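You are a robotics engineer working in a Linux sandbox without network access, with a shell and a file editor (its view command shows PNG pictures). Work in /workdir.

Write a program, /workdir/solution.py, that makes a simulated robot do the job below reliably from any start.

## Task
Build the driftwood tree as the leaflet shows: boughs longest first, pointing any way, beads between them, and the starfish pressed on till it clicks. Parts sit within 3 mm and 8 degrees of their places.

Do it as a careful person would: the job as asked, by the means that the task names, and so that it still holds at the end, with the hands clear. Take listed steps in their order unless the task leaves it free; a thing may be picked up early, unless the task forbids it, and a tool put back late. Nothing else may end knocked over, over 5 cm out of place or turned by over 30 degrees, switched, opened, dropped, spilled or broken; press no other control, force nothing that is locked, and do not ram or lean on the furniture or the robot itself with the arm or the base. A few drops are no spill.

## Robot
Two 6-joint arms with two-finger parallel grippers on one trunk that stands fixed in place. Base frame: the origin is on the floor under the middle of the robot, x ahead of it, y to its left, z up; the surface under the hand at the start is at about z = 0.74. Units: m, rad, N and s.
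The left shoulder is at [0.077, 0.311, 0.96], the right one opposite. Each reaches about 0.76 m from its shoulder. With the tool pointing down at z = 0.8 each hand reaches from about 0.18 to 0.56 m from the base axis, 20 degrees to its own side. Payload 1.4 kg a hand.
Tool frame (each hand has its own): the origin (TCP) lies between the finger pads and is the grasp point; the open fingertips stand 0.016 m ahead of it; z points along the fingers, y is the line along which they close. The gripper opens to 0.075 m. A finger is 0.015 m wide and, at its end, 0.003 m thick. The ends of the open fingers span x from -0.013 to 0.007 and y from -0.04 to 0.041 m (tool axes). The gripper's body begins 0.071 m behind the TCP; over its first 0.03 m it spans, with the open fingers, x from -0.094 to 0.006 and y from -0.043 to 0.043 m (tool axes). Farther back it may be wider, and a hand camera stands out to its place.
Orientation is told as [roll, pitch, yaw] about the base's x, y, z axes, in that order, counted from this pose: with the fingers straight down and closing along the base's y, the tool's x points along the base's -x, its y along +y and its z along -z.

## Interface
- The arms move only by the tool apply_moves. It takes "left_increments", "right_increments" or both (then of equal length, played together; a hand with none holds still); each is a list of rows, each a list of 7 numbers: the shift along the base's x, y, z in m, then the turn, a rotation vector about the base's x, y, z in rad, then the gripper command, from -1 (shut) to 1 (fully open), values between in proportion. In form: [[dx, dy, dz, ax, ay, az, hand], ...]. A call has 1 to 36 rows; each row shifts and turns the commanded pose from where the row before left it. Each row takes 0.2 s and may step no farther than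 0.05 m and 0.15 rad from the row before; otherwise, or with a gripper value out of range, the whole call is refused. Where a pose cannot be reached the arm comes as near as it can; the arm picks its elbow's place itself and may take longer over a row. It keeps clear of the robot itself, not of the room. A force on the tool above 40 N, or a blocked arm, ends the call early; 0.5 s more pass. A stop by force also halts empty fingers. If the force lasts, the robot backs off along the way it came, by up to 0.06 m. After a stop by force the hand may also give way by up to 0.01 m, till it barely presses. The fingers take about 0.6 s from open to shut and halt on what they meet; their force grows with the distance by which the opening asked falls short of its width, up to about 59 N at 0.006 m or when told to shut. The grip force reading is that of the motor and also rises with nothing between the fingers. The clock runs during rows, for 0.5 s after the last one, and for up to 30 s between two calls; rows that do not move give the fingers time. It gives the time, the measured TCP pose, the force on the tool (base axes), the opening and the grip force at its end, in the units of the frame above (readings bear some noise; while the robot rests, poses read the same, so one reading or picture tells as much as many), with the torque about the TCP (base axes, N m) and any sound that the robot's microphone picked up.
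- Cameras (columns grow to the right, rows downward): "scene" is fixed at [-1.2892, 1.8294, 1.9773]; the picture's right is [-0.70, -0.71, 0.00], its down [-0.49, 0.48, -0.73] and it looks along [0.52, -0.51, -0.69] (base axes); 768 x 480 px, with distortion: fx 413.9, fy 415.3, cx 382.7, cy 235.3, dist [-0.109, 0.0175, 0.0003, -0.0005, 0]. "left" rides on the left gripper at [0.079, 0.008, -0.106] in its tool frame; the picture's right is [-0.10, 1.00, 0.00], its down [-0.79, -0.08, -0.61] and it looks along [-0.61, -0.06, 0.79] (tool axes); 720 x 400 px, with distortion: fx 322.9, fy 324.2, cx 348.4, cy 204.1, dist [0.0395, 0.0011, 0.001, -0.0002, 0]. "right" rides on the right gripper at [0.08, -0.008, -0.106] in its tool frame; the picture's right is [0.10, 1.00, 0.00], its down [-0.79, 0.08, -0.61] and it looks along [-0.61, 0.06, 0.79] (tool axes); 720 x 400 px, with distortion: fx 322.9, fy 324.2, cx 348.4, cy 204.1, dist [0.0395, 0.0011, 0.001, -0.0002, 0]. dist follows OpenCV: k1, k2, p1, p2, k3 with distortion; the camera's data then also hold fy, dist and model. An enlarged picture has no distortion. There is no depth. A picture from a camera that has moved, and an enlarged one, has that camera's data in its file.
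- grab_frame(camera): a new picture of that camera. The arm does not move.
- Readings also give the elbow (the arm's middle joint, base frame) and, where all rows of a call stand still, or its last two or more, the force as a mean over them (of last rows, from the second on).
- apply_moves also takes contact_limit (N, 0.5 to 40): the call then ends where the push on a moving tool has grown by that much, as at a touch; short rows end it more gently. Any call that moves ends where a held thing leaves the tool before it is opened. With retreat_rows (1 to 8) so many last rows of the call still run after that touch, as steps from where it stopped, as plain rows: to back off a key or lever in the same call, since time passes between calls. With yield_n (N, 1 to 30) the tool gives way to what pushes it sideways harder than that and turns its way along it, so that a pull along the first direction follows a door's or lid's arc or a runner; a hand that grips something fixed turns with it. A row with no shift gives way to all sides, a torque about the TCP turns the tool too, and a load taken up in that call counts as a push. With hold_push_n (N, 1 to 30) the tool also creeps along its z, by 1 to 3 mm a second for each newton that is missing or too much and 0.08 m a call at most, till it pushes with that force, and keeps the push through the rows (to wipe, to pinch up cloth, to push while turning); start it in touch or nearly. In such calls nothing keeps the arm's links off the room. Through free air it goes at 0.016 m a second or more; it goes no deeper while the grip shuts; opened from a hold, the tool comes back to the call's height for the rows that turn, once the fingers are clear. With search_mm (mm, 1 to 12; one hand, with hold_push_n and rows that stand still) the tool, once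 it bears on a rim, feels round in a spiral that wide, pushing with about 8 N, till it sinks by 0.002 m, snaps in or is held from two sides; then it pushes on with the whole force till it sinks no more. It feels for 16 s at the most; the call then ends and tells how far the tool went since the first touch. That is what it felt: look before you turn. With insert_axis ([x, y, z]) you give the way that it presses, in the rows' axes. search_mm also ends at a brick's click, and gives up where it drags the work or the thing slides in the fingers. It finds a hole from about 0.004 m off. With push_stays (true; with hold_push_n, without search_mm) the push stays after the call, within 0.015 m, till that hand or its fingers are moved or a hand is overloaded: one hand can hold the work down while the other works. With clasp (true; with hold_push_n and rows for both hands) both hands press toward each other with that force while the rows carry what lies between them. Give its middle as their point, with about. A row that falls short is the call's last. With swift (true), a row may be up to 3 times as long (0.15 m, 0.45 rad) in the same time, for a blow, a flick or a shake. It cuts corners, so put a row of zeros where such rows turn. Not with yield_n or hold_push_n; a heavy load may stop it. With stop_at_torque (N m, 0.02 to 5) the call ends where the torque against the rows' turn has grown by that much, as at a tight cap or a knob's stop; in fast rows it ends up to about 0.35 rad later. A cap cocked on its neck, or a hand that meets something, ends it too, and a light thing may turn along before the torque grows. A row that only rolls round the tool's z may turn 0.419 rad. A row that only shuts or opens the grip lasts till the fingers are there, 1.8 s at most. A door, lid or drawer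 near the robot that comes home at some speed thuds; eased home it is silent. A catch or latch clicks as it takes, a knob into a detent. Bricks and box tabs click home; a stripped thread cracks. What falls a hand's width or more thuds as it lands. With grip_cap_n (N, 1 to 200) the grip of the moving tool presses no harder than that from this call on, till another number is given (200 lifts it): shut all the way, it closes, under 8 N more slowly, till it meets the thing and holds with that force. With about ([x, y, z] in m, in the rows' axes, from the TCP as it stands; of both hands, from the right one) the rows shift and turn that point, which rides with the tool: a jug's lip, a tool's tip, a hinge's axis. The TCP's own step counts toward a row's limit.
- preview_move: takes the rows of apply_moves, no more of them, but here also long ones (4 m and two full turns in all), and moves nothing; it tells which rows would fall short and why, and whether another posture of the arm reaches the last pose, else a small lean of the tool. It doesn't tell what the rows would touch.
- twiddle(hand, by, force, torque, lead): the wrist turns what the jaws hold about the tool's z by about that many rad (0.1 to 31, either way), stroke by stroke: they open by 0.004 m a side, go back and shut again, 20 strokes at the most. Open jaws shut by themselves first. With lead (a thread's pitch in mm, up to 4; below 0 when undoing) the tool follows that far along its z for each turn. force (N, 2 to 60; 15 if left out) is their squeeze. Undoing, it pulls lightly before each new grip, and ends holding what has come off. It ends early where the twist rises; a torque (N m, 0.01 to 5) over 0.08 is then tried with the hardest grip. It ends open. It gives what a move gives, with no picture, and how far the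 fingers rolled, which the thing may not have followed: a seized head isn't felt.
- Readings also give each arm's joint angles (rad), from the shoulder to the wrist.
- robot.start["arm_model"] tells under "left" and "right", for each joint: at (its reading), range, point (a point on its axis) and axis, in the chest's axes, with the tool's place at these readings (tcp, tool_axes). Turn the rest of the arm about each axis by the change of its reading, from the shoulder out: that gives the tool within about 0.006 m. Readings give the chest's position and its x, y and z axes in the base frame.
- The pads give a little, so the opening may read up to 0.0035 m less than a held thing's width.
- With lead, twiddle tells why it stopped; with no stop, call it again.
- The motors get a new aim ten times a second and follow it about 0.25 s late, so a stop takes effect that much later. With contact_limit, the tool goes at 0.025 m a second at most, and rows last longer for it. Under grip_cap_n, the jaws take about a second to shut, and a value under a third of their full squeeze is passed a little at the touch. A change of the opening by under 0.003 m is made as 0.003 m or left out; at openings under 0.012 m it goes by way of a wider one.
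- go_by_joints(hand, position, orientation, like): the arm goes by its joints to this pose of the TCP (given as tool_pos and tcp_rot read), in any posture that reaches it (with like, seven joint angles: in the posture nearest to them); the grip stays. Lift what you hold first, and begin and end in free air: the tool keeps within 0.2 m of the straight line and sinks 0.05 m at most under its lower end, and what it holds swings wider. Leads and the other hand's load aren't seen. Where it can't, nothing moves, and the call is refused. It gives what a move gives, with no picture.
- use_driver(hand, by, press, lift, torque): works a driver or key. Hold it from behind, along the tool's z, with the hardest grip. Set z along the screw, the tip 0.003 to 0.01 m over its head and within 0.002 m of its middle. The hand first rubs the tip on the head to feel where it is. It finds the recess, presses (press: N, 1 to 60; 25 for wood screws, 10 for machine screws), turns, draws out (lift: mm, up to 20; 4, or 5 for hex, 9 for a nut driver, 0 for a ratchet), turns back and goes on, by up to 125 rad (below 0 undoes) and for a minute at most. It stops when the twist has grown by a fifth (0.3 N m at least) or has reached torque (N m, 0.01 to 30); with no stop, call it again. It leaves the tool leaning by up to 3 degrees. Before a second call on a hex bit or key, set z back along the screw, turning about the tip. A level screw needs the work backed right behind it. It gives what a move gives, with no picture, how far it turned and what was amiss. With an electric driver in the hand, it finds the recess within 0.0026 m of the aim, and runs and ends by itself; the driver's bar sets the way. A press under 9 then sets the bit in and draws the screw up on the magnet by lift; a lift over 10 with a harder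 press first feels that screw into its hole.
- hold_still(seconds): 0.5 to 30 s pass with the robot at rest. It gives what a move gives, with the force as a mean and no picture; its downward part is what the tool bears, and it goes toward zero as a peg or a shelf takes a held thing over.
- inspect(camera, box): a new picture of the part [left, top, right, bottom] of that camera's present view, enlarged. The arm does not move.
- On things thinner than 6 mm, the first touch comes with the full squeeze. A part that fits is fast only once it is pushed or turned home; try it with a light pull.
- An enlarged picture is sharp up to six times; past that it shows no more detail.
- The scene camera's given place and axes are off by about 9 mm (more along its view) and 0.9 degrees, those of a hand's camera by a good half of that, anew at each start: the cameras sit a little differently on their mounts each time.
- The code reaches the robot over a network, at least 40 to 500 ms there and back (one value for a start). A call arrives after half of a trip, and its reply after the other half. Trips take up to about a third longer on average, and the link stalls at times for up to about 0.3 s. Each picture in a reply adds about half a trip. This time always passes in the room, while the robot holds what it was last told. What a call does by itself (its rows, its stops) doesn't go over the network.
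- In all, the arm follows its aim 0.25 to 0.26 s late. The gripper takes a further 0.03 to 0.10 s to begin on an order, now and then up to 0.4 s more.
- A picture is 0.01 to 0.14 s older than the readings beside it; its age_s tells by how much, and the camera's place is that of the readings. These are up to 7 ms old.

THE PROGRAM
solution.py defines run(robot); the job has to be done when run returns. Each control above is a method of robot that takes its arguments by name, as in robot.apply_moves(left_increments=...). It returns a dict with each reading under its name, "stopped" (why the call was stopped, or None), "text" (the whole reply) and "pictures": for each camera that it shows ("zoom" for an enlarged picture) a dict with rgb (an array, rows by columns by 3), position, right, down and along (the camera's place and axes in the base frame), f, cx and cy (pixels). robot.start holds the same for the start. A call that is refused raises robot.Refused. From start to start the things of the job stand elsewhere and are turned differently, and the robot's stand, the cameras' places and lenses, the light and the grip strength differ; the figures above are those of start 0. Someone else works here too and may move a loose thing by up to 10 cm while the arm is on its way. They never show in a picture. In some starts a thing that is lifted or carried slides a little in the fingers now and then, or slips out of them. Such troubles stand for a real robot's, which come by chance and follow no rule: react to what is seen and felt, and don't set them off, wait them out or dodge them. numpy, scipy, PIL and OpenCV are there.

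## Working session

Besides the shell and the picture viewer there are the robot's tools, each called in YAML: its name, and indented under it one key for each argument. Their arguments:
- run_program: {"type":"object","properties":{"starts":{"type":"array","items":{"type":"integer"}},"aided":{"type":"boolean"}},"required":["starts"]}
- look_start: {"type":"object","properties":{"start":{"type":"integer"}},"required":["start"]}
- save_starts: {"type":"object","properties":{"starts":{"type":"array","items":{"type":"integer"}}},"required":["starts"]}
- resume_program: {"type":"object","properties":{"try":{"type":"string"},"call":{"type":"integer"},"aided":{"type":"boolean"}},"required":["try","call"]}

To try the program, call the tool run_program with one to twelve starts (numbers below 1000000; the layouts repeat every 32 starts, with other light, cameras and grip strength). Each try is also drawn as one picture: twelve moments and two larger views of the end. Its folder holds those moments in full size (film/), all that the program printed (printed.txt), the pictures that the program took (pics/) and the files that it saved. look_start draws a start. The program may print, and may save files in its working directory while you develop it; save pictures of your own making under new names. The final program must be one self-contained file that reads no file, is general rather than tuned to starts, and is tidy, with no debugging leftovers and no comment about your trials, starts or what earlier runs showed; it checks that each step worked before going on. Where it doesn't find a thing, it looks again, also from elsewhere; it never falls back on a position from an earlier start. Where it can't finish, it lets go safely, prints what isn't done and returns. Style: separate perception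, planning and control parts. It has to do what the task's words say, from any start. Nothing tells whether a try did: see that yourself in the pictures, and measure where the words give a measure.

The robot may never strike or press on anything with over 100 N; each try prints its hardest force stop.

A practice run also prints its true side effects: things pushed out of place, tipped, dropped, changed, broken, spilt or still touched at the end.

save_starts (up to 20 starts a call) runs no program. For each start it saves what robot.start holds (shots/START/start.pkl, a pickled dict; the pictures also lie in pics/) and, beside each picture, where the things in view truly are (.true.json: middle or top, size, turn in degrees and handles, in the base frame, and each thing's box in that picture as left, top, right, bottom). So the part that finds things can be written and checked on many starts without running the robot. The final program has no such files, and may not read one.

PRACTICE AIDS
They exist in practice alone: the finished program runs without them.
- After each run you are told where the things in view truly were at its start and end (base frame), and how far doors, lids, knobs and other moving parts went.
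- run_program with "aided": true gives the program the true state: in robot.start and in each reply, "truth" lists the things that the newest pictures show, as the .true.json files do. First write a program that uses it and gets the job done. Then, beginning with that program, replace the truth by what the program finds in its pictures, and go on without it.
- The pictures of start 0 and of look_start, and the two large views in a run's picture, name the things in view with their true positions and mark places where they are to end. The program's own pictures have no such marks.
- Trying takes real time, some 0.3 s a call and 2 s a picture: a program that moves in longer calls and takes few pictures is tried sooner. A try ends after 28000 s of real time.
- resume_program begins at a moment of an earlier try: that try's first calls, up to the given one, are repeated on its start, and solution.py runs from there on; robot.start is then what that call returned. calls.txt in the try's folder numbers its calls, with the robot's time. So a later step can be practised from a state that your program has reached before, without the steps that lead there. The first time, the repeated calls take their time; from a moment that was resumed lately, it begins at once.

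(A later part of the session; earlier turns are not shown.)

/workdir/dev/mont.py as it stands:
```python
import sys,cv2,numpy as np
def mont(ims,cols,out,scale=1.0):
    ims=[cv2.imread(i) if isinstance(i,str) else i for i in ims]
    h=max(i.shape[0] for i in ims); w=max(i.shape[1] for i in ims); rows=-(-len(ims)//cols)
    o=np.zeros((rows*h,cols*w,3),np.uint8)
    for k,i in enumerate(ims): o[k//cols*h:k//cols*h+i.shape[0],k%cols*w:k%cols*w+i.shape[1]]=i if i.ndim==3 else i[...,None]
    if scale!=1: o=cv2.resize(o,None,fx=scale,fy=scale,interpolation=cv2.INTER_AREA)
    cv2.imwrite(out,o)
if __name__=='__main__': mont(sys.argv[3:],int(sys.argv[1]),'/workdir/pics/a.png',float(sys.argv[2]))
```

```bash
cd /workdir && cat src/h_scout.py; sed -n 1,140p src/a_base.py
```

```text
# ======================================================================================
# Looking about
# ======================================================================================

def outward(hand):
    return 1 if hand.side == "left" else -1


def ahead_of(hand, place):
    return bearing(place - hand.arm.shoulder)


class Scout:
    """Takes the hands' cameras to where they show what has to be known, and keeps the bench up to date."""

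    def __init__(self, crew):
        self.crew, self.bench = crew, crew.bench

    def survey(self):
        """Looks over the table with both hands, and learns the arms' errors from what they see."""
        bench, calibration = self.bench, Calibration(self.crew.arms)
        for hand in self.crew.hands if bench.tip is not None else ():
            self.crew.park(hand)
        for hand in self.crew.hands:
            views = self._overview(hand)
            calibration.fit_mount(hand.arm, views)
            for view in views:
                calibration.add(view)
        stone = find_stone(list(calibration.marks))
        if stone is None:
            raise Setback("the stand is not to be seen")
        bench.put_stand(stone)
        for hand in self.crew.hands:
            self._survey_side(hand, calibration)
        calibration.fit(calibration.arms, ((0.014, 0.06), (0.006, 0.0)))
        self._place_rod(calibration.rod_tips)
        star = find_star([view for view in calibration.marks if view.f < 1000], STAR_GLIMPSED)
        bench.parts = [] if star is None else [Part("star", star, floor_under(star))]
        for view, marks in sorted(calibration.marks.items(), key=lambda item: -item[0].f):
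            bench.note(view, marks)
        for part in bench.parts[star is not None:]:
            part.find_floor()
        bench.parts = [part for part in bench.parts if part.kind == "star" or len(part.marks) > 1 and part.floor <= BOARD_Z]

    @staticmethod
    def _overview(hand):
        sense, views = outward(hand), []
        for x, y, z, heading, pitch in ((0.25, 0.33, 1.02, 22, 6), (0.25, 0.22, 1.02, 0, 4), (0.28, 0.25, 1.05, -28, 14),
                                        (0.31, 0.3, 1.05, -4, 24), (0.27, 0.38, 1.03, 5, 12)):
            goal = Pose(np.array([x, sense * y, z]), tool_axes(sense * heading * DEG, pitch * DEG))
            hand.follow(joint_way(hand.arm, hand.pose, goal), pace=BRISK)
            views.append(hand.look())
        return views

    def _survey_side(self, hand, calibration):
        sense, bench = outward(hand), self.bench
        places = [mark.place() for marks in calibration.marks.values() for mark in marks]
        own, opposite = (np.median([place for place in places if way * (place - bench.tip)[1] > 0]
                                   or [np.array([bench.tip[0], bench.tip[1] + way * 0.22, BOARD_Z])], 0) for way in (sense, -sense))
        for x, y, heading, elevation, distance in ((-0.05, 0, 0, 70, 0.29), (0.03, 0.04, -25, 52, 0.27), (0.06, 0, 0, 50, 0.24),
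                                                   (0.03, -0.03, 28, 50, 0.27), (-0.02, 0, 0, 30, 0.22), (-0.07, -0.1, -35, 50, 0.27)):
            target = own + [x, sense * y, 0]
            calibration.add(self.crew.look_at(hand, target, [0.12, 0.16, 0.005], sense * heading * DEG, elevation * DEG, distance))
        calibration.fit([hand.arm], ((0.014, 0.06), (0.008, 0.02)))
        stone = find_stone([view for view in calibration.marks if view.arm is hand.arm])
        if stone is not None:
            bench.put_stand(stone)
        target = opposite + [-0.03, sense * 0.04, 0]
        for elevation, distance in ((52, 0.27), (32, 0.22)):
            calibration.add(self.crew.look_at(hand, target, [0.11, 0.13, 0.005], ahead_of(hand, target), elevation * DEG, distance))
        calibration.rod_tips += self._rod_tip_marks(hand)
        calibration.fit([hand.arm], ((0.01, 0.03), (0.008, 0.0)))
        self.crew.park(hand)

    # ---- loose parts ----

    def sight(self, part, view):
        """Updates a part from a close view, and tells whether that shows it."""
        if view is not None and part.kind == "star":
            return part.refit(view)
        return view is not None and part in self.bench.note(view, find_marks(view, part.pose.p, (0.14, 0.14)))

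    def look_down_on(self, hand, part, heading, elevation=58 * DEG):
        half = part.length / 2 + 0.03 if part.kind == "bough" else 0.06
        return self.crew.look_at(hand, part.pose.p, [half, half, 0.005], heading, elevation, 0.2)

    def look_before_taking(self, hand, part, heading):
        """A view from where the hand will come, or else from where it can; of a standing starfish, from nearer its face."""
        ahead = ahead_of(hand, part.pose.p)
        if not part.is_standing_star:
            return self.look_down_on(hand, part, heading) or self.look_down_on(hand, part, ahead)
        swing = np.copysign(55 * DEG, wrap(ahead - heading))
        return self.look_down_on(hand, part, heading + swing, 36 * DEG) or self.look_down_on(hand, part, heading - swing, 36 * DEG)

    def examine(self, part):
        """Looks at a part from several sides till its place is certain, and forgets it if it is not there."""
        for hand in self.crew.nearest_first(part.pose.p):
            views = (self.look_down_on(hand, part, ahead_of(hand, part.pose.p) + swing * DEG, elevation * DEG)
                     for swing, elevation in ((0, 28 if part.is_standing_star else 58), (-30, 36), (30, 36), (-65, 40), (65, 40)))
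            (self._place_star if part.kind == "star" else self._place_hole)(part, filter(None, views))
            if part.certain:
                return
        self.bench.parts.remove(part)

    @staticmethod
    def _place_star(part, views):
        """By three views or, since one may be blocked, by two of them."""
        views = list(itertools.islice(views, 3))
        trials = [(views, STAR_SHOWN)] + [(pair, STAR_PLAIN) for pair in itertools.combinations(views, 2)]
        pose = next(filter(None, (find_star(group, least, part.pose.p, (0.07, 0.07)) for group, least in trials)), None)
        part.certain = pose is not None
        if part.certain:
            part.pose, part.floor = pose, floor_under(pose)

    def _place_hole(self, part, views):
        part.marks = []
        for count, view in enumerate(views, 1):
            self.sight(part, view)
            part.find_floor()
            if count >= 3 and part.certain or count >= 2 and not part.marks:
                return

    def search(self, hint, found):
        """Looks over the table from `hint` outward till `found` tells that it is enough."""
        grid = [WORK_MIDDLE + [x, y, 0] for x in (-0.15, 0.0, 0.15) for y in np.arange(-3, 4) * 0.17]
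        spots = [np.array([*hint[:2], BOARD_Z])] + sorted(grid, key=lambda spot: np.linalg.norm((spot - hint)[:2]))
        tours = [(index + 4 * rank, spot, rank) for index, spot in enumerate(spots) for rank in (0, 1, 2)]
        for _, spot, rank in sorted(tours, key=lambda tour: tour[0]):
            hands = self.crew.nearest_first(spot)
            hand = hands[-1] if rank == 1 and np.linalg.norm((spot - hands[-1].arm.shoulder)[:2]) < 0.68 else hands[0]
            heading = ahead_of(hand, spot) + outward(hand) * (0, -20, 35)[rank] * DEG
            view = self.crew.look_at(hand, spot, [0.13, 0.15, 0.005], heading, (62, 50, 45)[rank] * DEG, 0.26)
            if view is None:
                continue
            shown = self.bench.note(view, find_marks(view, spot, (0.2, 0.22)))
            star = find_star([view], STAR_GLIMPSED, spot, (0.2, 0.22)) if self.bench.next_kind == "star" else None
            if star is not None:
                shown.append(Part("star", star, floor_under(star)))
                self.bench.parts.append(shown[-1])
            for part in shown:
                if not part.certain:
                    self.examine(part)
            if found():
                return True
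        return False

    # ---- the rod ----

    def _rod_tip_marks(self, hand):
        tip, marks = self.bench.tip, []
        for swing, elevation in ((-45, 22), (-30, -22), (25, -22)):
            view = self.crew.look_at(hand, tip, [0.045] * 3, ahead_of(hand, tip) + outward(hand) * swing * DEG, elevation * DEG, 0.24)
            pixel = view and find_rod_tip(view, tip, 0.035, self.bench.bare_shaft)
            if pixel is not None:
                marks.append(Mark(view, pixel, "rod"))
        return marks

    def _place_rod(self, marks):
        tip = agreed_rod_tip(marks)
        'L' in globals() and L('rod', tip, [round(mark.miss(tip) * 1e3, 1) for mark in marks if tip is not None])  # DEV
        if tip is None:
            raise Setback("the rod is not to be seen")
        self.bench.put_stand(tip)
        self.bench.tip_certain = True

    def locate_rod(self):
        """Finds the stand anew, for it may have been moved."""
        views, place = [], self.bench.rod(STONE_Z)
        for hand in self.crew.hands:
            views.append(self.crew.look_at(hand, place, [0.2, 0.22, 0.005], ahead_of(hand, place), 55 * DEG, 0.38))
            self.crew.park(hand)
        stone = find_stone(list(filter(None, views))) if any(views) else None
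        if stone is not None and np.linalg.norm((stone - place)[:2]) > 0.025:
            self.bench.put_stand(stone)
        self._place_rod([mark for hand in self.crew.hands for mark in self._rod_tip_marks(hand)])

    def star_on_rod(self, hand, star):
        """Tells whether a view shows the starfish on the rod, and then refines its pose."""
        view = self.crew.look_at(hand, star.pose.p, [0.05] * 3, ahead_of(hand, star.pose.p), -20 * DEG, 0.22)
        pose = view and find_upright_star(view, star.pose)
        star.pose = pose or star.pose
        return pose is not None

    def stack_reaches(self, hand, expected, tolerance):
        """Whether the parts on the rod are seen to reach up to this height."""
        tip = self.bench.tip
        low = min(expected + 0.008, tip[2] - ROD_CONE - 0.008)
        high = min(expected + 0.04, tip[2] - ROD_CONE)
        grain = bearing([part for part in self.bench.tree if part.kind == "bough"][-1].pose.R[:, 0])
        ways = [(eye, ahead_of(eye, tip) + swing * DEG) for eye in (hand, hand.other) for swing in (0, 25, -25, 45, -45)]
        votes = []
        for eye, heading in sorted(ways, key=lambda way: abs(np.sin(way[1] - grain)) < 0.55):
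            view = self.crew.look_at(eye, self.bench.rod(expected + 0.005), [0.025, 0.025, 0.035], heading, 28 * DEG, 0.22)
            sight = view and RodSight(view, tip, low, high, 0.012)
            if sight and sight.found:
                top = sight.foot(expected - 0.028)
                L('stack', len(self.bench.tree), round((top - expected) * 1e3, 1)); tr()  # DEV
                votes.append(top > expected - tolerance)
                if votes in ([True], [False, False]) or len(votes) == 3:
                    break
        return bool(votes) and votes[-1]

    @staticmethod
    def gauge_lean(hand):
        """Learns from a hand's own camera how the starfish has turned in its fingers."""
        guess = hand.pose @ hand.held
        pose, score = StarFit([hand.look(corners(guess.p, [0.042] * 3))]).near(guess)
        L('  lean %.2f' % score, turn_between(guess.R, pose.R) @ guess.R / DEG, pose.R[2, :2] / DEG); tr()  # DEV
        if score > STAR_SHOWN:
            hand.held = Pose.placing(UP * SOCKET_MOUTH, hand.mouth, hand.pose.R.T @ pose.R)

    def _gauge(self, hand):
        """What the other hand sees, from below, of the rod's tip and of the hole over it: directions,
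        with how far along them the hole is from where it is thought to be. None unless both show."""
        tip, watcher = self.bench.tip, hand.other
        way = hand.pose @ hand.mouth - tip
        view = watcher.look(np.vstack([corners(tip, [0.025] * 3), corners(hand.pose @ hand.held.p, [hand.part.height] * 3)]))
        tip_pixel = find_rod_tip(view, tip, 0.02, self.bench.bare_shaft)
        if tip_pixel is None:
            return None
        seen_tip = view.on_plane(tip_pixel, tip, view.rays(tip_pixel))
        pixel = find_slanted_hole(view, seen_tip + way, 0.016)
        if pixel is None:
            return None
        right = unit(np.cross(view.rays(pixel), UP))
        measures = [(axis, axis @ (view.camera.p - seen_tip - way)) for axis in (right, 0.6 * np.cross(right, view.rays(pixel)))]
        _V[-1]['dots']=[(pixel,(0,0,255)),(tip_pixel,(255,0,0))]; L('  gauge',watcher.side,'hd %.0f'%(bearing(view.rays(pixel))/DEG),'tip off',((seen_tip-tip)*1e3).round(1),'way',(way*1e3).round(1),'m %.1f %.1f'%(measures[0][1]*1e3,measures[1][1]*1e3/.6))  # DEV
        return measures

    def gauge(self, hand):
        """Learns from two sides where the hole of the part that hovers over the rod is."""
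        watcher, sightings = hand.other, []
        posts = watch_posts(watcher.arm, self.bench.tip, self.bench.blocks(rod_margin=0.02) + hand.shape.blocks(hand.pose, 0.05))
        posts = sorted(posts, key=lambda post: abs(abs(wrap(facing(post) - facing(hand.pose))) - 85 * DEG))[:8]
        posts.sort(key=facing)
        if posts and np.linalg.norm(posts[-1].p - watcher.pose.p) < np.linalg.norm(posts[0].p - watcher.pose.p):
            posts.reverse()
        for index in (0, -1, 1, -2, 2, -3, 3, -4)[:len(posts)]:
            if np.linalg.norm(posts[index].p - watcher.pose.p) > 0.02 and not self.crew.reach(watcher, posts[index]):
                continue
            sighting = self._gauge(hand)
            if sighting is None:
                continue
            for earlier in sightings:
                error = solve_offset(earlier + sighting)
                if error is not None:
                    hand.held = hand.held.shifted(error @ hand.pose.R)
                    return
            sightings.append(sighting)
        self.bench.tip_certain = False
        raise Setback(f"the {hand.part.kind}'s hole and the rod are not to be seen together")
"""Builds the driftwood tree with a two-armed robot.

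One hand takes a part and threads it on the rod while the other hand's camera watches from the side.
A part that cannot be taken to the rod as it lies is first laid down elsewhere.
Sections: constants, geometry, perception, planning, control, the job. Units: m, rad, N.
"""
import collections
import functools
import itertools
from dataclasses import dataclass, field, replace

import cv2
import numpy as np
from scipy import ndimage, optimize
from scipy.sparse import csgraph
from scipy.spatial.transform import Rotation

# ======================================================================================
# Constants: the kit as its leaflet lists it, and the hand
# ======================================================================================

DEG = np.pi / 180
UP = np.array([0.0, 0.0, 1.0])
SIDES = ("left", "right")

WORK_MIDDLE = np.array([0.46, 0.05, 0.75])  # the part of the table that the hands can reach
WORK_HALF = (0.28, 0.65)
TABLE_Z = 0.740
BOARD_Z = 0.748
STONE_Z = 0.770
STONE_RADIUS = 0.074
ROD_TOP = 0.985
ROD_RADIUS = 0.003
ROD_CONE = 0.006
ROD_FLAT = 0.001
HOLE_RADIUS = 0.0037
BEAD_RADIUS = 0.012
BEAD_HEIGHT = 0.012
BOUGH_HEIGHT = 0.014
BOUGH_LENGTHS = (0.200, 0.181, 0.162, 0.143, 0.124, 0.105, 0.086, 0.067)
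BEAD_COLOURS = ("teal", "teal", "teal", "green", "green", "white", "white")
ORDER = [kind for colour in (*BEAD_COLOURS, "star") for kind in ("bough", colour)]

# The starfish's frame: its origin is the star's middle, z points away from the socket, x stands on the star's faces.
STAR_RADIUS = 0.0345
STAR_NOTCH = 0.013
STAR_TIP_WIDTH = 0.006
STAR_THICKNESS = 0.005
STAR_EDGES = (0.0, 0.003)  # between these two depths along x lies the rounded rim that shows as its outline
STAR_SHOULDER = 0.012  # the height of the side arms' upper edges
STAR_GRIP = np.array([0.0, 0.0, -0.026])  # between the ends of the two lower arms
SOCKET_RADIUS = 0.012
SOCKET_MOUTH = -0.037
SOCKET_SHOULDER = -0.018

FULL_OPENING = 0.075
FINGER_LENGTH = 0.087
FINGERTIP = np.array([0.006, 0.0, 0.016])  # the corner of a finger's end that faces the hand's camera
FINGERTIP_HALF_THICKNESS = 0.0012


class Setback(Exception):
    """A step has not worked."""


# ======================================================================================
# Geometry
# ======================================================================================

def unit(vector):
    return vector / np.linalg.norm(vector, axis=-1, keepdims=True)


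def turn(rotation_vector):
    return cv2.Rodrigues(np.asarray(rotation_vector, float))[0]


def turn_between(start, end):
    """The rotation vector, in the base's axes, that takes the axes `start` to the axes `end`."""
    return Rotation.from_matrix(end @ start.T).as_rotvec()


def wrap(angle, period=2 * np.pi):
    return (angle + period / 2) % period - period / 2


def level(heading):
    """The level unit vector that points this way."""
    return np.array([np.cos(heading), np.sin(heading), 0.0])


def bearing(vector):
    return np.arctan2(vector[1], vector[0])


def angle_about(axis, start, end):
    start, end = start - axis * (axis @ start), end - axis * (axis @ end)
    return np.arctan2(axis @ np.cross(start, end), start @ end)


FINGERS_DOWN = np.diag([-1.0, 1.0, -1.0])


def tool_axes(heading, pitch, roll=0.0):
    """Tool axes with the camera looking along `heading` and the fingers raised forward from straight down."""
    return turn([0, 0, heading]) @ turn([roll, 0, 0]) @ turn([0, -pitch, 0]) @ FINGERS_DOWN


@dataclass(frozen=True)
class Pose:
    p: np.ndarray
    R: np.ndarray

    @staticmethod
    def placing(point, place, axes):
        """The pose with these axes that brings `point` of its own frame to `place`."""
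        return Pose(place - axes @ point, axes)

    def __matmul__(self, other):
        if isinstance(other, Pose):
            return Pose(self @ other.p, self.R @ other.R)
        return np.asarray(other) @ self.R.T + self.p

    def inverse(self):
        return Pose(-self.R.T @ self.p, self.R.T)

    def local(self, points):
        return (np.asarray(points) - self.p) @ self.R

    def shifted(self, shift):
        return Pose(self.p + shift, self.R)

    def is_near(self, other, distance, angle):
        return np.linalg.norm(other.p - self.p) < distance and np.linalg.norm(turn_between(self.R, other.R)) < angle

    def way_to(self, goal, step, angle):
        """Evenly spaced poses up to and including `goal`."""
        shift, spin = goal.p - self.p, turn_between(self.R, goal.R)
        count = int(max(np.linalg.norm(shift) / step, np.linalg.norm(spin) / angle)) + 1
        return [Pose(self.p + shift * k, turn(spin * k) @ self.R) for k in np.arange(1, count + 1) / count]
```

```bash
cd /workdir && P=runs/067_start164/pics; python3 dev/mont.py 3 0.62 $P/521_zoom.png $P/529_zoom.png $P/532_zoom.png $P/534_zoom.png $P/544_zoom.png $P/546_zoom.png $P/554_zoom.png $P/558_zoom.png $P/560_zoom.png $P/573_zoom.png $P/576_zoom.png $P/578_zoom.png $P/581_zoom.png $P/584_zoom.png $P/586_zoom.png; cat $P/560_zoom.json | head -c 600; grep -c inspect runs/067_start164/calls.txt; grep inspect runs/067_start164/calls.txt | awk '{print $1}' | tr '\n' ' ' | tail -c 330
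```

```text
{"position": [0.2308, -0.0562, 0.9232], "right": [-0.1894, 0.9747, -0.1189], "down": [0.696, 0.2187, 0.684], "along": [0.6926, 0.0468, -0.7197], "f": 852.9, "cx": 295.5, "cy": 309.4, "age_s": 0.031}169
7 327 329 332 334 343 348 350 360 362 370 373 375 385 387 389 391 399 402 404 415 417 425 428 430 441 443 450 453 455 465 467 474 477 479 489 491 498 502 504 517 520 522 524 527 529 531 534 536 538 540 542 544 546 548 550 552 554 556 558 560 562 564 566 568 570 572 574 576 578 580 582 584 586 588 590 592 594 596 598 600 602 604 
```

View /workdir/pics/a.png

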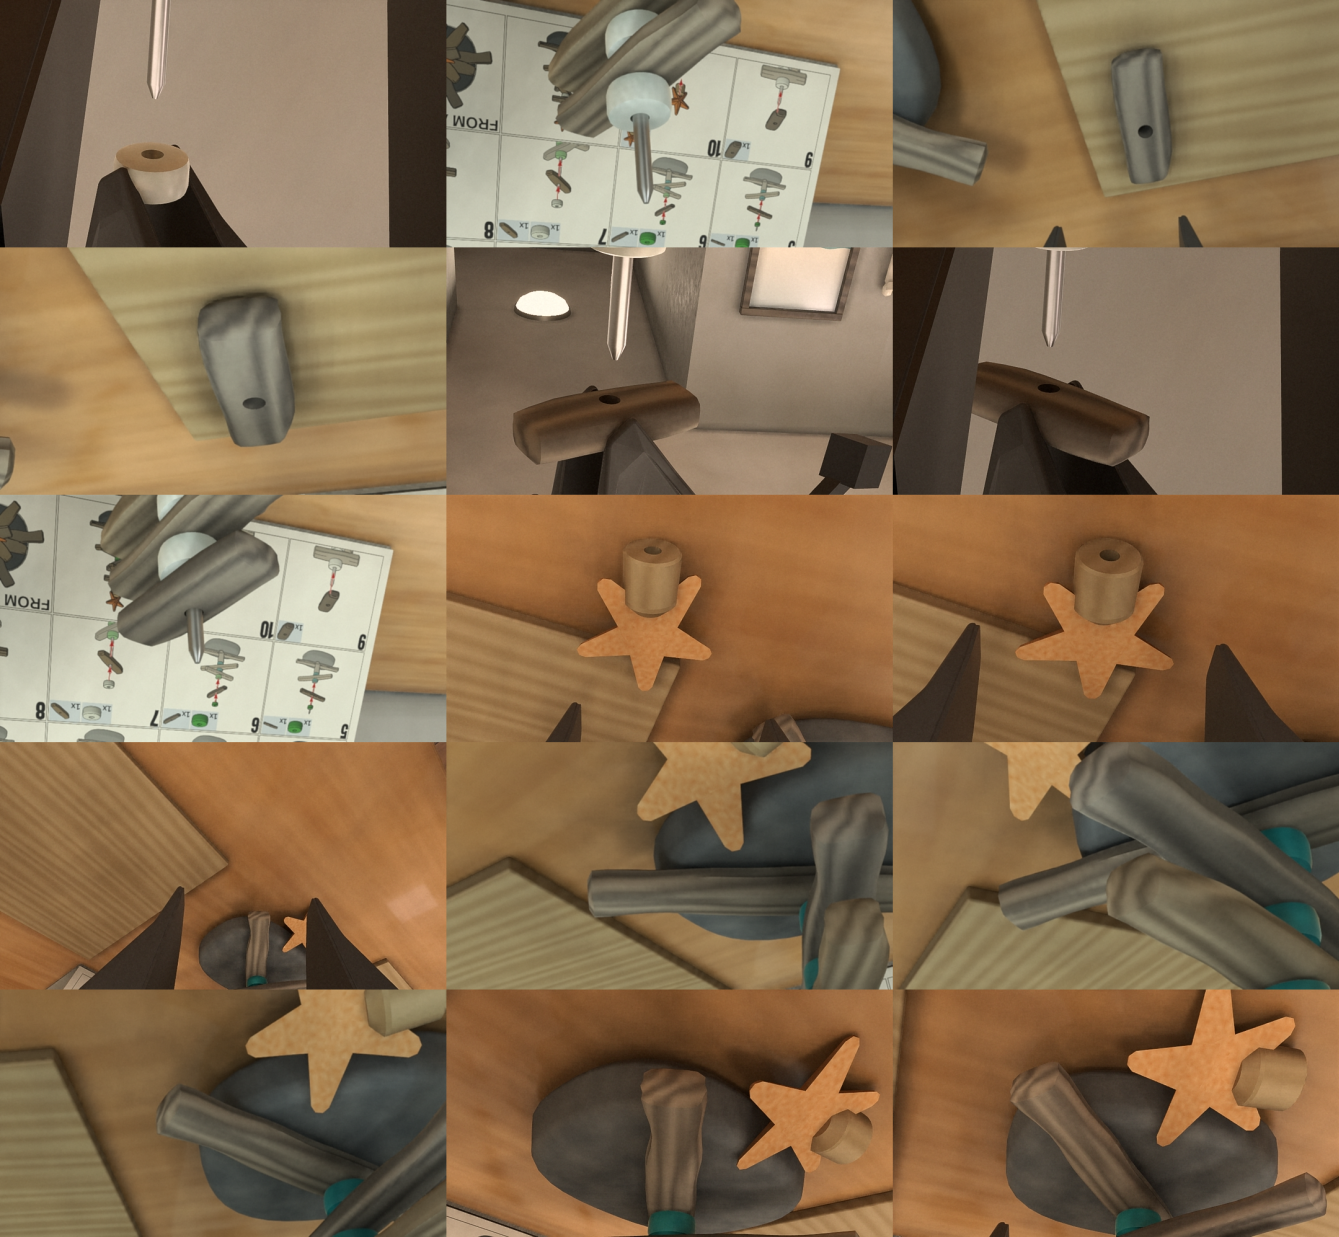

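```bash
cd /workdir && cat dev/t71.py; echo ----; cat dev/ld.py; echo ----; cat dev/build.sh; echo ----; cat dev/dry.sh; echo ---; cat dev/fake.py; ls runs | tail -30; sed -n 140,330p src/a_base.py
```

```text
exec(open('/workdir/dev/ld.py').read())
import json
def L(*a): pass
def picview(run,n,arms,side=None,opening=.075):
    f='/workdir/runs/%s/pics/%03d_zoom'%(run,n); d=json.load(open(f+'.json')); d['rgb']=cv2.imread(f+'.png')[...,::-1].copy()
    arm=arms[side]; j=arm.joints_at(picture_pose(d)@arm.told_mount.inverse()); v=View(d,arm,j,opening); v.n=n; return v
b=state(glob.glob('/workdir/runs/064_start131/state_*.pkl')[0]); arms={a.side:a for a in b.crew.arms}; bench=b.bench
def inv():
    for p in bench.parts:
        if p.kind=='bough' and p.pose.p[1]>.2: print('    ',p.pose.p.round(3),'%.0f'%(bearing(p.pose.R[:,0])/DEG),'floor %.4f'%p.floor,p.certain,len(p.marks),'%.3f'%p.length,(np.array(p.reaches)*2e3).round())
if __name__=='__main__':
  inv()
  for n,s in [(n,'left') for n in (240,242,252,254,256,259,261,263)]+[(268,'right'),(270,'right')]+[(n,'left') for n in (274,276,278,280,283,285)]+[(289,'right'),(291,'right')]+[(n,'left') for n in (296,306,308,310,324,326,330)]:
    try: v=picview('063_start131',n,arms,s,.045 if n<300 else .045)
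    except Exception as e: print(n,e); continue
    o=[]
    for m in find_marks(v,np.array([.48,.37,0]),(.14,.14)):
        p=m.place()
        if np.hypot(*(p[:2]-[.5,.385]))<.05:
            h=bough_heading([v],p); o.append('%s %s hd%.0f %s'%(m.kind,p[:2].round(3),h/DEG,(np.array(bough_reaches(v,p,h,[]))*2e3).round()))
    print(n,s[0],'%.1f'%(v.grain(np.array([.473,.377,.762]))*1e3),' | '.join(o))
----
import pickle,glob,sys,os
sys.path.insert(0,'/workdir/dev')
for _f in sorted(glob.glob('/workdir/src/*.py')): exec(compile(open(_f).read(),_f,'exec'))
from mont import mont
np.set_printoptions(linewidth=200,suppress=True,precision=4)
STARTS=[0,2,3,4,5,6,9,11,14,16,17,19]
def load(s):
    run=f'/workdir/runs/009_start{s}'; d=pickle.load(open(run+'/log.pkl','rb')); files=sorted(glob.glob(run+'/pics/*zoom.png'))
    arms={k:Arm(d['start'],k) for k in SIDES}; V=[]
    for f,v in zip(files,d['views']):
        w=View(dict(v['pic'],rgb=cv2.imread(f)[...,::-1].copy()),arms[v['side']],v['joints'],v['opening']); w.tag=v['tag']; w.side=v['side']; w.truth=v['truth']; w.box=v['box']; w.other=v['other']; V.append(w)
    return d,arms,V
def bgr(v): return np.ascontiguousarray(v.rgb[...,::-1])
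def loadgt(s):
    d,arms,V=load(s); G=pickle.load(open('/workdir/dev/gtcal.pkl','rb'))
    for k in SIDES: arms[k].errors=np.r_[G[s,k],np.zeros(len(arms[k].errors)-12)]
    for v in V: v.update()
    return d,arms,V
def runload(run,final=True):
    run=run if '/' in run else '/workdir/runs/'+run
    d=pickle.load(open(run+'/log.pkl','rb')); files=sorted(glob.glob(run+'/pics/*zoom.png'),key=lambda f:int(os.path.basename(f).split('_')[0]))[-len(d['views']):]
    arms={k:Arm(d['start'],k) for k in SIDES}; V=[]
    for v in d['views']:
        if final and len(v['errors'])==len(Arm.ERROR_SPREAD): arms[v['side']].errors=v['errors'].copy()
    for i,(f,v) in enumerate(zip(files,d['views'])):
        w=View(dict(v['pic'],rgb=cv2.imread(f)[...,::-1].copy()),arms[v['side']],v['joints'],v['opening']); w.n=i
        for k in('who','side','truth','call','points'): setattr(w,k,v[k])
        V.append(w)
    return d,arms,V
def dot(im,p,c=(0,0,255),r=3,t=None):
    q=tuple(int(round(x)) for x in np.clip(p,-1e4,1e4)); cv2.circle(im,q,r,c,1)
    if t: cv2.putText(im,str(t),(q[0]+6,q[1]-4),0,.45,c,1)

import types
_m = types.ModuleType('sol'); sys.modules['sol'] = _m
for _k, _v in list(globals().items()):
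    if isinstance(_v, type): setattr(_m, _k, _v)
def views(run):
    """views of a run, with the errors as they were at the end"""
    run=run if '/' in run else '/workdir/runs/'+run
    d=pickle.load(open(run+'/log.pkl','rb')); files=sorted(glob.glob(run+'/pics/*zoom.png'),key=lambda f:int(os.path.basename(f).split('_')[0]))[-len(d['views']):]; V=[]
    for i,(f,v) in enumerate(zip(files,d['views'])):
        w=View(dict(v['pic'],rgb=cv2.imread(f)[...,::-1].copy()),v['arm'],v['joints'],v['opening']); w.n=i
        for k in v:
            if k not in ('pic','arm','joints','opening'): setattr(w,k,v[k])
        V.append(w)
    return V
def state(path):
    u = pickle.Unpickler(open(path if path[0]=='/' else '/workdir/runs/'+path, 'rb')); u.persistent_load = lambda k: None
    return u.load()
----
#!/bin/bash
# build.sh [dev files...]: src + dev files -> solution.py; without dev files the lines marked DEV are left out
cd /workdir
if [ $# -eq 0 ]; then cat src/*.py | grep -v '# DEV$' > solution.py; else cat src/*.py "$@" > solution.py; fi
python3 -m py_compile solution.py && wc -l solution.py
----
#!/bin/bash
# dry.sh from to
cd /workdir; export OMP_NUM_THREADS=1
python3 dev/dry.py "range($1,$2,2)" > /tmp/a.txt 2>&1 &  python3 dev/dry.py "range($1+1,$2,2)" > /tmp/b.txt 2>&1; wait; cat /tmp/a.txt /tmp/b.txt | sort -n | cut -c1-${W:-170}
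---

def fake_tree(b):
    for k in range(15):
        p=Part(ORDER[k],None,length=BOUGH_LENGTHS[k//2] if k%2==0 else .03); p.pose=Pose(b.bench.rod(b.bench.seat+p.height),turn(UP*(-.4+.8*(k%3==0)))); b.bench.tree.append(p)
def st():
    for t in _V[-1]['truth'] or []:
        if 'star' in t['name'] or 'stand' in t['name']: L('   truth',t['name'][:5],t['centre'],t['yaw'],t['tilt'])
def pose_s(p): return '%s z%s x%s'%(p.p.round(4),p.R[:,2].round(3),p.R[:,0].round(2))
061_start31
061_start58
061_start63
062_start116
062_start119
062_start122
062_start127
062_start128
062_start135
063_start129
063_start131
063_start133
063_start136
063_start137
063_start139
063_start141
063_start142
063_start145
063_start147
063_start149
063_start155
064_start131
065_start131
066_start63
067_start162
067_start163
067_start164
067_start171
067_start174
067_start186
        return [Pose(self.p + shift * k, turn(spin * k) @ self.R) for k in np.arange(1, count + 1) / count]


def corners(centre, half):
    """The eight corners of an upright box."""
    return centre + np.array(list(itertools.product((-1, 1), repeat=3))) * half


def block(start, end, radius, bottom, top):
    """An obstacle: all between two heights that lies within `radius` of a level line."""
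    return np.array([*start[:2], *end[:2], radius, bottom, top])


def shrunk(blocks, by):
    return np.asarray(blocks) + [0, 0, 0, 0, -by, by, -by]


TRUNK = [block([0.065, -0.42], [0.065, 0.42], 0.1, 0.0, 0.843),  # with the room that the robot keeps round it
         *(block([0.06, y], [0.06, y], 0.06, 0.0, 1.0) for y in (0.3, -0.3))]


def row_of_balls(start, end, radius, spacing):
    count = int(np.linalg.norm(np.subtract(end, start)) / spacing) + 2
    return np.column_stack([np.linspace(start, end, count), np.full(count, radius)])


def read_pose(reply, side):
    axes = Rotation.from_euler("xyz", reply[side + "_tcp_rot"]).as_matrix() @ FINGERS_DOWN
    return Pose(np.array(reply[side + "_tool_pos"], float), axes)


def picture_pose(picture):
    axes = Rotation.from_matrix(np.column_stack([picture["right"], picture["down"], picture["along"]]))
    return Pose(np.array(picture["position"], float), axes.as_matrix())


class Arm:
    """One arm's kinematics, and the errors that lie between its readings and its true pose."""

    JOINTS = [0, 1, 3, 4, 5, 6]
    MIDDLE = np.array([0.0, 0.3, 1.3, 1.0, np.pi / 2, 0.0])
    LEAST_BEND = 33 * DEG  # of the elbow; the readings of a straighter arm cannot be trusted
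    STIFFNESS = np.array([80.0, 80.0, 80.0, 11.0, 11.0, 11.0])  # N m per radian by which a joint lags its aim
    DROOP = 0.016  # of a wrist joint that bears the whole hand; the readings do not show it
    ERROR_SPREAD = np.r_[np.array([0.5, 1.4, 1.4, 2.0, 1.0, 1.5]) * DEG,  # the joints' offsets
                         np.full(3, 0.5 * DEG), 0.006, 0.004, 0.006,  # the camera's turn and shift on its mount
                         0.004, 0.008, 0.007, 0.007, 0.007, 0.005,  # the joints' gains
                         0.008, 0.004, 0.003, 0.003, 0.01]  # the shoulder's shift and lean

    def __init__(self, start, side):
        model, chest = start["arm_model"][side], np.array(start["chest position"])
        self.side = side
        self.at = np.array(model["at"])[self.JOINTS]
        self.limits = np.array(model["range"])[self.JOINTS]
        self.points = np.array(model["point"])[self.JOINTS] + chest
        self.axes = unit(np.array(model["axis"])[self.JOINTS])
        self.tool = Pose(np.array(model["tcp"]) + chest, Rotation.from_matrix(np.array(model["tool_axes"]).T).as_matrix())
        self.shoulder = self.points[0]
        self.wrist = self.points[5] + self.axes[5] * (self.axes[5] @ (self.points[4] - self.points[5]))
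        self.wrist_in_tool = self.tool.local(self.wrist)
        picture = start["pictures"][side]
        self.told_mount = read_pose(start, side).inverse() @ picture_pose(picture)
        self.lens = np.array([picture["f"], picture["cx"], picture["cy"]])
        self.frame_size = np.array(picture["rgb"].shape[1::-1])
        self.errors = np.zeros(len(self.ERROR_SPREAD))

    @property
    def mount(self):
        return Pose(self.told_mount.p + self.errors[9:12], turn(self.errors[6:9]) @ self.told_mount.R)

    @property
    def misplacement(self):
        """Takes the arm from where it is told to stand to where it truly does."""
        return Pose.placing(self.shoulder, self.shoulder + self.errors[18:21], turn([*self.errors[21:], 0]))

    def chain(self, joints):
        """The tool's pose and the places of the joints at these joint angles."""
        shift, axes, places = np.zeros(3), np.eye(3), []
        for point, axis, angle in zip(self.points, self.axes, joints - self.at):
            places.append(axes @ point + shift)
            axes = axes @ turn(axis * angle)
            shift = places[-1] - axes @ point
        return Pose(shift, axes) @ self.tool, np.array(places)

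    def joints_at(self, pose):
        """The joint angles for this pose of the tool, limits aside; None if it is too far away."""
        motion = pose @ self.tool.inverse()
        change = np.zeros(6)
        wrist = motion @ self.wrist - self.shoulder
        change[0] = angle_about(self.axes[0], self.wrist - self.shoulder, wrist)
        back = turn(-self.axes[0] * change[0])
        wrist, spin, hinge = back @ wrist + self.shoulder, back @ motion.R, self.axes[1]
        sense = np.sign(self.axes[4] @ np.cross(hinge, self.axes[5]))
        pitch = angle_about(hinge, self.axes[4], sense * np.cross(hinge, spin @ self.axes[5]))
        span = wrist - turn(hinge * pitch) @ (self.wrist - self.points[3]) - self.points[1]
        upper, fore = self.points[2] - self.points[1], self.points[3] - self.points[2]
        cosine = (span @ span - upper @ upper - fore @ fore) / (2 * np.linalg.norm(upper) * np.linalg.norm(fore))
        if abs(cosine) >= 1:
            return None
        change[2] = np.arccos(cosine) - angle_about(hinge, upper, fore)
        change[1] = angle_about(hinge, upper + turn(hinge * change[2]) @ fore, span)
        change[3] = pitch - change[1] - change[2]
        spin = turn(-hinge * pitch) @ spin
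        change[4] = angle_about(self.axes[4], self.axes[5], spin @ self.axes[5])
        spin = turn(-self.axes[4] * change[4]) @ spin
        change[5] = angle_about(self.axes[5], self.axes[4], spin @ self.axes[4])
        middle = self.limits.mean(1)
        return middle + wrap(self.at + change - middle)

    def slack(self, pose):
        """How far the nearest joint is from its end when the tool truly has this pose."""
        joints = self.joints_at(self.misplacement.inverse() @ pose)
        if joints is None:
            return -1.0
        joints = joints - self.offsets(joints)
        return min(np.min(joints - self.limits[:, 0]), np.min(self.limits[:, 1] - joints), joints[2] - self.LEAST_BEND)

    def offsets(self, joints):
        pitch = np.pi - joints[1:4].sum()
        load = np.array([0, 0, 0, np.sin(pitch) * np.sin(joints[4]), np.cos(pitch) * np.cos(joints[4]), 0])
        return self.errors[:6] + self.errors[12:18] * (joints - self.MIDDLE) + self.DROOP * load

    def lag_under(self, joints, force):
        """By how much the joints have to be aimed past their places for the tool to push with this force."""
        levers = np.array([self.chain(joints + change)[0].p - self.chain(joints)[0].p for change in 1e-4 * np.eye(6)]) / 1e-4
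        return levers @ force / self.STIFFNESS

    def _offset(self, pose, joints, offsets):
        return self.chain(joints + offsets)[0] @ self.chain(joints)[0].inverse() @ pose

    def true_pose(self, reading, joints):
        return self.misplacement @ self._offset(reading, joints, self.offsets(joints))

    def reading_at(self, pose):
        """What the arm reads when the tool truly has this pose."""
        pose = self.misplacement.inverse() @ pose
        joints = self.joints_at(pose)
        return pose if joints is None else self._offset(pose, joints, -self.offsets(joints - self.offsets(joints)))

    def aimed(self, target, heading, elevation, distance, below=16 * DEG):
        """The tool pose whose camera looks down on `target`, which shows `below` its line of sight."""
        sight = self.mount.R[:, 2]
        pitch = np.pi / 2 - elevation - np.arctan2(-sight[0], sight[2]) + below
        place = target - distance * (level(heading) * np.cos(elevation) - UP * np.sin(elevation))
        return Pose.placing(self.mount.p, place, tool_axes(heading, pitch))
```

save_starts:
  starts: [164]

```text
shots/164: start.pkl, pics/000_scene.true.json, pics/000_right.true.json, pics/000_left.true.json
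```

```bash
cd /workdir && cat dev/dry.py; grep -n "^def \|^class \|    def " src/b_wstar.py; sed -n '/^def lying_star/,/^def /p;/^def find_star/,/^def [a-z]/p;/^def is_upright/,/^def /p' src/b_wstar.py | head -90
```

```text
"""kinematic dry run of the whole job; usage: dry.py "range(..)" (seed%20 = layout; seeds>=20 are shuffled and disturbed)"""
exec(open('/workdir/dev/p1.py').read().split("def sim")[0])
import types, collections
VERB=len(sys.argv)>2; LOG=[]
def L(*a):
    if VERB: print(*a)
def tr(): pass
def inventory(b): pass
def save(b): pass
class R:
    class Refused(Exception): pass
def _init(s,robot,side):
    s.robot,s.side=robot,side; s.arm=Arm(robot.start,side); s.other=None; s.part=s.held=None; s.opening=.075; s._p=rest_pose(side); s.hindrance=None; s.trail=collections.deque(maxlen=5); s.reply={"stopped":None}
Hand.__init__=_init; Hand.pose=property(lambda s:s._p)
N=collections.Counter()
def _follow(s,*legs,**k): s._p=legs[-1][-1].shifted(rnd.normal(0,.0004,3)); N['mv']+=1; return True
Hand.follow=_follow
def _open(s,o): s.part=None; s.opening=o
def _close(s,part,f): s.part,s.held,s.opening=part,s.pose.inverse()@part.pose,.038 if part.is_lying_star else .022; s.grasp=s.held.inverse()
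Hand.open=_open; Hand.close_on=_close; Hand.press=lambda s,f:(True,True)
class Vw:
    def __init__(s,h): s.camera=h.pose@h.arm.mount
def _look(s,points=None): N['pic']+=1; s.last=Vw(s); return s.last
Hand.look=_look
_la=Crew.look_at
def _lat(s,hand,*a):
    v=_la(s,hand,*a)
    if v is None: LOG.append('noview:'+sys._getframe(1).f_code.co_name[:9]+':'+sys._getframe(2).f_code.co_name[:6])
    return v
Crew.look_at=_lat
_tv=Crew._travel
def _trav(s,hand,goal):
    blocks=hand.other.shape.blocks(hand.other.pose,0.02); p0=hand.pose
    ok=_tv(s,hand,goal)
    if not ok and clearance(hand.shape.at(goal),blocks)>=.025:
        LOG.append('route%d%s'%(len(s.bench.tree),hand.side[0])); FAILS.append((hand.shape,p0,goal,blocks+s.bench.blocks(rod_margin=.02)))
    return ok
Crew._travel=_trav; FAILS=[]
Scout.sight=lambda s,part,view: view is not None
def _pl(*a):
    part,views=a[-2:]; part.certain=len(list(itertools.islice(views,3)))>1
    if part.is_lying_star and getattr(part,'moved',0): part.pose=lying_star(np.array([*part.pose.p[:2],.7475])+[*rnd.normal(0,.003,2),0],bearing(part.pose.R[:,2]),14*DEG); part.pose=Pose(part.pose.p,part.pose.R@turn(UP*rnd.choice([-10,10])*DEG)); part.moved=0; part.floor=TABLE_Z
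Scout._place_hole=_pl; Scout._place_star=staticmethod(_pl)
Scout.search=lambda s,h,f: False
def _g(s,hand):
    ray=unit(s.bench.tip-hand.other.look().camera.p); right=unit(np.cross(ray,UP)); N['gauge']+=1; RAYS.append(bearing(ray))
    return [(right,0),(.6*np.cross(right,ray),0)]
def _gl(hand):
    N['lean']+=1; g=hand.pose@hand.held
    if N['lean']>1: LOG.append('lean%.0f'%(np.arccos(min(g.R[2,2],1))/DEG))
    else: hand.held=Pose.placing(UP*SOCKET_MOUTH,hand.mouth,hand.held.R@turn(np.array([rnd.choice([-5,5]),rnd.choice([-3,3]),0])*DEG))
Scout.gauge_lean=staticmethod(_gl)
_pp=plan_press
def plan_press(arms,star,blocks):
    a,t=_pp(arms,star,blocks); m=abs(wrap(facing(t)-bearing(star.pose.R[:,0]),np.pi))/DEG
    if m>5 and len(arms)>1: LOG.append('press%s%.0f'%(a.side[0],m))
    return a,t
RAYS=[]; _ga=Scout.gauge
def _gau(s,hand):
    RAYS.clear(); _ga(s,hand); sp=np.ptp(RAYS)/DEG
    if sp<45: LOG.append('span%d%s:%.0f'%(len(s.bench.tree),hand.side[0],sp))
Scout.gauge=_gau
Scout._gauge=_g
class RodSight:
    found=True
    def __init__(s,*a): pass
    def foot(s,low): return low+.028
find_upright_star=lambda v,g:g
Scout.locate_rod=lambda s: setattr(s.bench,'tip_certain',True)
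def free_at(b,part,pose):
    q=replace(part,pose=pose); balls=q.balls(); balls=np.column_stack([(pose@balls[:,:3])[:,:2],np.full(len(balls),.755),balls[:,3]])
    return clearance(balls,b.blocks([part])[2:4]+[x for p in b.parts if p is not part for x in p.blocks()])>.002 and balls[:,0].min()>.24
def shove(b,part,far,spin):
    for _ in range(30):
        d=level(rnd.uniform(0,7))*rnd.uniform(.3,1)*far; pose=Pose(part.pose.p+d,turn(UP*rnd.uniform(-spin,spin))@part.pose.R)
        if free_at(b,part,pose): part.pose=pose; LOG.append('<%s %s>'%(part.kind,(pose.p-b.tip)[:2].round(2))) if far>.05 else 0; return
def dry(seed):
    global rnd
    rnd=np.random.default_rng(seed); s=seed%20; arms,b,B=lay(s); r=R(); r.start=pickle.load(open(f'/workdir/shots/{s}/start.pkl','rb')); LOG.clear(); N.clear()
    bl=Builder(r); bl.bench.__dict__.update(b.__dict__); b=bl.bench; b.tip_certain=bl.surveyed=True
    b.wanted=lambda: [p for p in b.parts if p is B[len(b.tree)//2]] if len(b.tree)%2==0 else [p for p in b.parts if p.kind==b.next_kind]
    when=-1
    if os.environ.get('STAND'):
        star=[p for p in b.parts if p.kind=='star'][0]; star.pose=Pose(np.array([*star.pose.p[:2],star.floor-SOCKET_MOUTH]),turn(UP*(rnd.uniform(0,7) if seed>=20 else 0))); LOG.append('S%s%.0f'%((star.pose.p-b.tip)[:2].round(2),wrap(bearing(star.pose.R[:,0]),np.pi)/DEG))
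    if seed>=20:
        shove(b,[p for p in b.parts if p.kind=='star'][0],.025,np.pi); when=rnd.integers(0,32)
    ch=bl.choose
    def choose():
        nonlocal when
        if len(b.tree)==when: when=-1; shove(b,b.parts[rnd.integers(len(b.parts))],.1,.5)
        p=ch()
        p.part.moved=not p.on_rod
        if not p.on_rod: LOG.append('(relay %s@%d%s)'%(p.part.kind,len(b.tree),' ROT' if p.part.is_lying_star and abs(p.grasp.R[2,1])>.3 else ''))
        return p
    bl.choose=choose
    def attempt(a):
        try: a()
        except Setback as e: LOG.append('!%d %s'%(len(b.tree),str(e)[-28:]))
    bl.attempt=attempt; t0=time.time(); bl.build(); bl.clear_away()
    o=[k if len(g)==1 else '%s*%d'%(k,len(g)) for k,g in ((k,list(g)) for k,g in itertools.groupby(LOG))]
    print(seed,'OK' if bl.clicked else 'FAIL',N['gauge'],'%.0fs'%(time.time()-t0),' '.join(o)[:200],flush=True)
    return bl
if __name__=='__main__':
    for seed in eval(sys.argv[1]): dry(seed)
11:def star_outline(count):
27:def edge_maps(sheet):
38:def likeliest(sheet, scores, least, count):
46:def lying_hints(views, centre, half):
59:def standing_scores(view, sheet):
79:def standing_hints(views, centre, half):
91:def is_upright(star):
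95:def lying_star(place, heading, dip=8 * DEG):
102:class StarFit:
107:    def __init__(self, views):
114:    def _edges(self, eye):
133:    def scores(self, pose, changes, spread):
148:    def pallor(self, pose):
155:    def refine(self, pose, shift, angle, spreads):
165:    def settle(self, pose):
168:    def near(self, guess):
171:    def from_hint(self, hint):
181:class StandingStarFit(StarFit):
186:    def scores(self, pose, changes, spread):
189:    def from_hint(self, hint):
194:def fit_for(loose_star, views):
198:def star_fits(views, hints):
216:def find_star(views, least, centre=WORK_MIDDLE, half=WORK_HALF):
223:def find_upright_star(view, guess):
def is_upright(star):
    return star.R[2, 2] > np.cos(15 * DEG)


def lying_star(place, heading, dip=8 * DEG):
def lying_star(place, heading, dip=8 * DEG):
    """The pose of a star that lies with its top pointing along `heading`."""
    top = level(heading) * np.cos(dip) - UP * np.sin(dip)
    across = level(heading - np.pi / 2)
    return Pose(place, np.column_stack([np.cross(across, top), across, top]))


class StarFit:
    """Judges poses of the starfish by how well its edges fall on edges in some views."""

    FREEDOM = np.ones(6)  # to shift along and to turn about the base's axes

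    def __init__(self, views):
        self.views = views
        self.images = [np.dstack([blurred(view.tones(), 0.6), ~view.covered(view.own_hand())]).astype(np.float32) for view in views]
        points, normals = star_outline(5)
        bare = (abs(points[:, 0]) > SOCKET_RADIUS + 0.002) | (points[:, 1] > -0.008)
        self.points, self.normals = np.insert(points[bare], 0, 0, 1), np.insert(normals[bare], 0, 0, 1)

    def _edges(self, eye):
        """The edges seen from `eye`, all in the star's frame: points, the normals across them, and weights."""
        far, near = np.outer(STAR_EDGES, [1, 0, 0])[::1 if eye[0] > 0 else -1]
        wall = self.normals @ unit(eye) > 0.15
        toward = unit(eye * [1, 1, 0])
        aside = np.cross(UP, toward)
        flanks = [(sense * aside * SOCKET_RADIUS + UP * z, sense * aside) for sense in (1, -1)
                  for z in np.linspace(SOCKET_MOUTH + 0.002, SOCKET_SHOULDER - 0.006, 5)]
        ring = [toward * np.cos(angle) + aside * np.sin(angle) for angle in np.arange(-5, 6) * 15 * DEG]
        if eye[2] < SOCKET_MOUTH - 0.1 * np.linalg.norm(eye):
            mouth = [(-ray * (SOCKET_RADIUS - 0.0007) + UP * SOCKET_MOUTH, -ray - UP) for ray in ring]
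            mouth += [(sense * ray * ROD_RADIUS + UP * SOCKET_MOUTH, ray) for ray in ring[1::2] for sense in (1, -1)]
        else:
            mouth = [(ray * (SOCKET_RADIUS - 0.0007) + UP * SOCKET_MOUTH, ray - UP) for ray in ring]
        socket = np.array(flanks + mouth)
        points = np.vstack([self.points + near, (self.points + far)[wall], socket[:, 0]])
        normals = np.vstack([self.normals, self.normals[wall], unit(socket[:, 1])])
        return points, normals, np.r_[np.where(wall, 0.6, 1), np.full(wall.sum(), 0.6), np.ones(len(socket))]

    def scores(self, pose, changes, spread):
        """For each change (a shift, then a turn) of `pose`: the share of the edges that show within `spread`."""
        axes = Rotation.from_rotvec(changes[:, 3:]).as_matrix() @ pose.R
        total, weight = 0.0, 0.0
        for view, image in zip(self.views, self.images):
            points, normals, weights = self._edges(pose.local(view.camera.p))
            sides = np.vstack([points - normals * spread, points + normals * spread])
            pixels = view.project(sides @ axes.transpose(0, 2, 1) + (pose.p + changes[:, None, :3])).astype(np.float32)
            inner, outer = np.split(cv2.remap(image, pixels, None, cv2.INTER_LINEAR), 2, axis=1)
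            step, seen = (inner - outer)[..., :3], np.minimum(inner[..., 3], outer[..., 3]) > 0.99
            contrast = np.hypot(step.mean(2), step[..., 0] - step[..., 2])
            total = total + np.where(seen, contrast / (contrast + 0.12), 0.3) @ weights
            weight += weights.sum()
        return total / weight

    def pallor(self, pose):
        """By how much the inside of a star with this pose falls short of being orange."""
        inside = pose @ np.insert(np.vstack([star_outline(0)[0] * share for share in (0.17, 0.35, 0.52, 0.7)]), 0, 0, 1)
        red, _, blue, seen = np.vstack([cv2.remap(image, view.project(inside[None]).astype(np.float32), None, cv2.INTER_LINEAR)[0]
                                        for view, image in zip(self.views, self.images)]).T
        return max(STAR_WARMTH - np.percentile(np.where(seen > 0.99, red - blue, STAR_WARMTH), 25), 0)

    def refine(self, pose, shift, angle, spreads):
        """The best pose about `shift` and `angle` from this one, by ever closer random trials, and its score."""
        random, covariance = np.random.default_rng(0), np.diag(np.repeat([shift, angle], 3) ** 2 * self.FREEDOM)
        for spread in spreads:
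            changes = random.multivariate_normal(np.zeros(6), covariance, 250)
            best = changes[np.argsort(-self.scores(pose, changes, spread))[:25]]
            mean = best.mean(0)
            pose, covariance = Pose(pose.p + mean[:3], turn(mean[3:]) @ pose.R), 0.3 * covariance + 0.7 * best.T @ best / len(best)
        return pose, self.scores(pose, np.zeros((1, 6)), 0.0008)[0]

    def settle(self, pose):
        return self.refine(pose, 0.002, 5 * DEG, np.geomspace(0.0015, 0.0005, 14))

    def near(self, guess):
        return self.settle(self.refine(guess, 0.003, 7 * DEG, np.geomspace(0.0025, 0.001, 10))[0])

    def from_hint(self, hint):
        """Tries the socket in each of the five notches."""
        first = [self.refine(Pose(hint.p, turn(UP * k * 72 * DEG) @ hint.R), 0.003, 10 * DEG, np.geomspace(0.0025, 0.001, 10))
                 for k in range(5)]
        pose = max(first, key=lambda fit: fit[1])[0]
        turned = [Pose(pose.p, pose.R @ turn([k * 72 * DEG, 0, 0])) for k in range(5)]
        pose, score = max(map(self.settle, turned), key=lambda fit: fit[1])
        return pose, score * (abs(pose.R[2, 2]) < STAR_STEEPEST)
```

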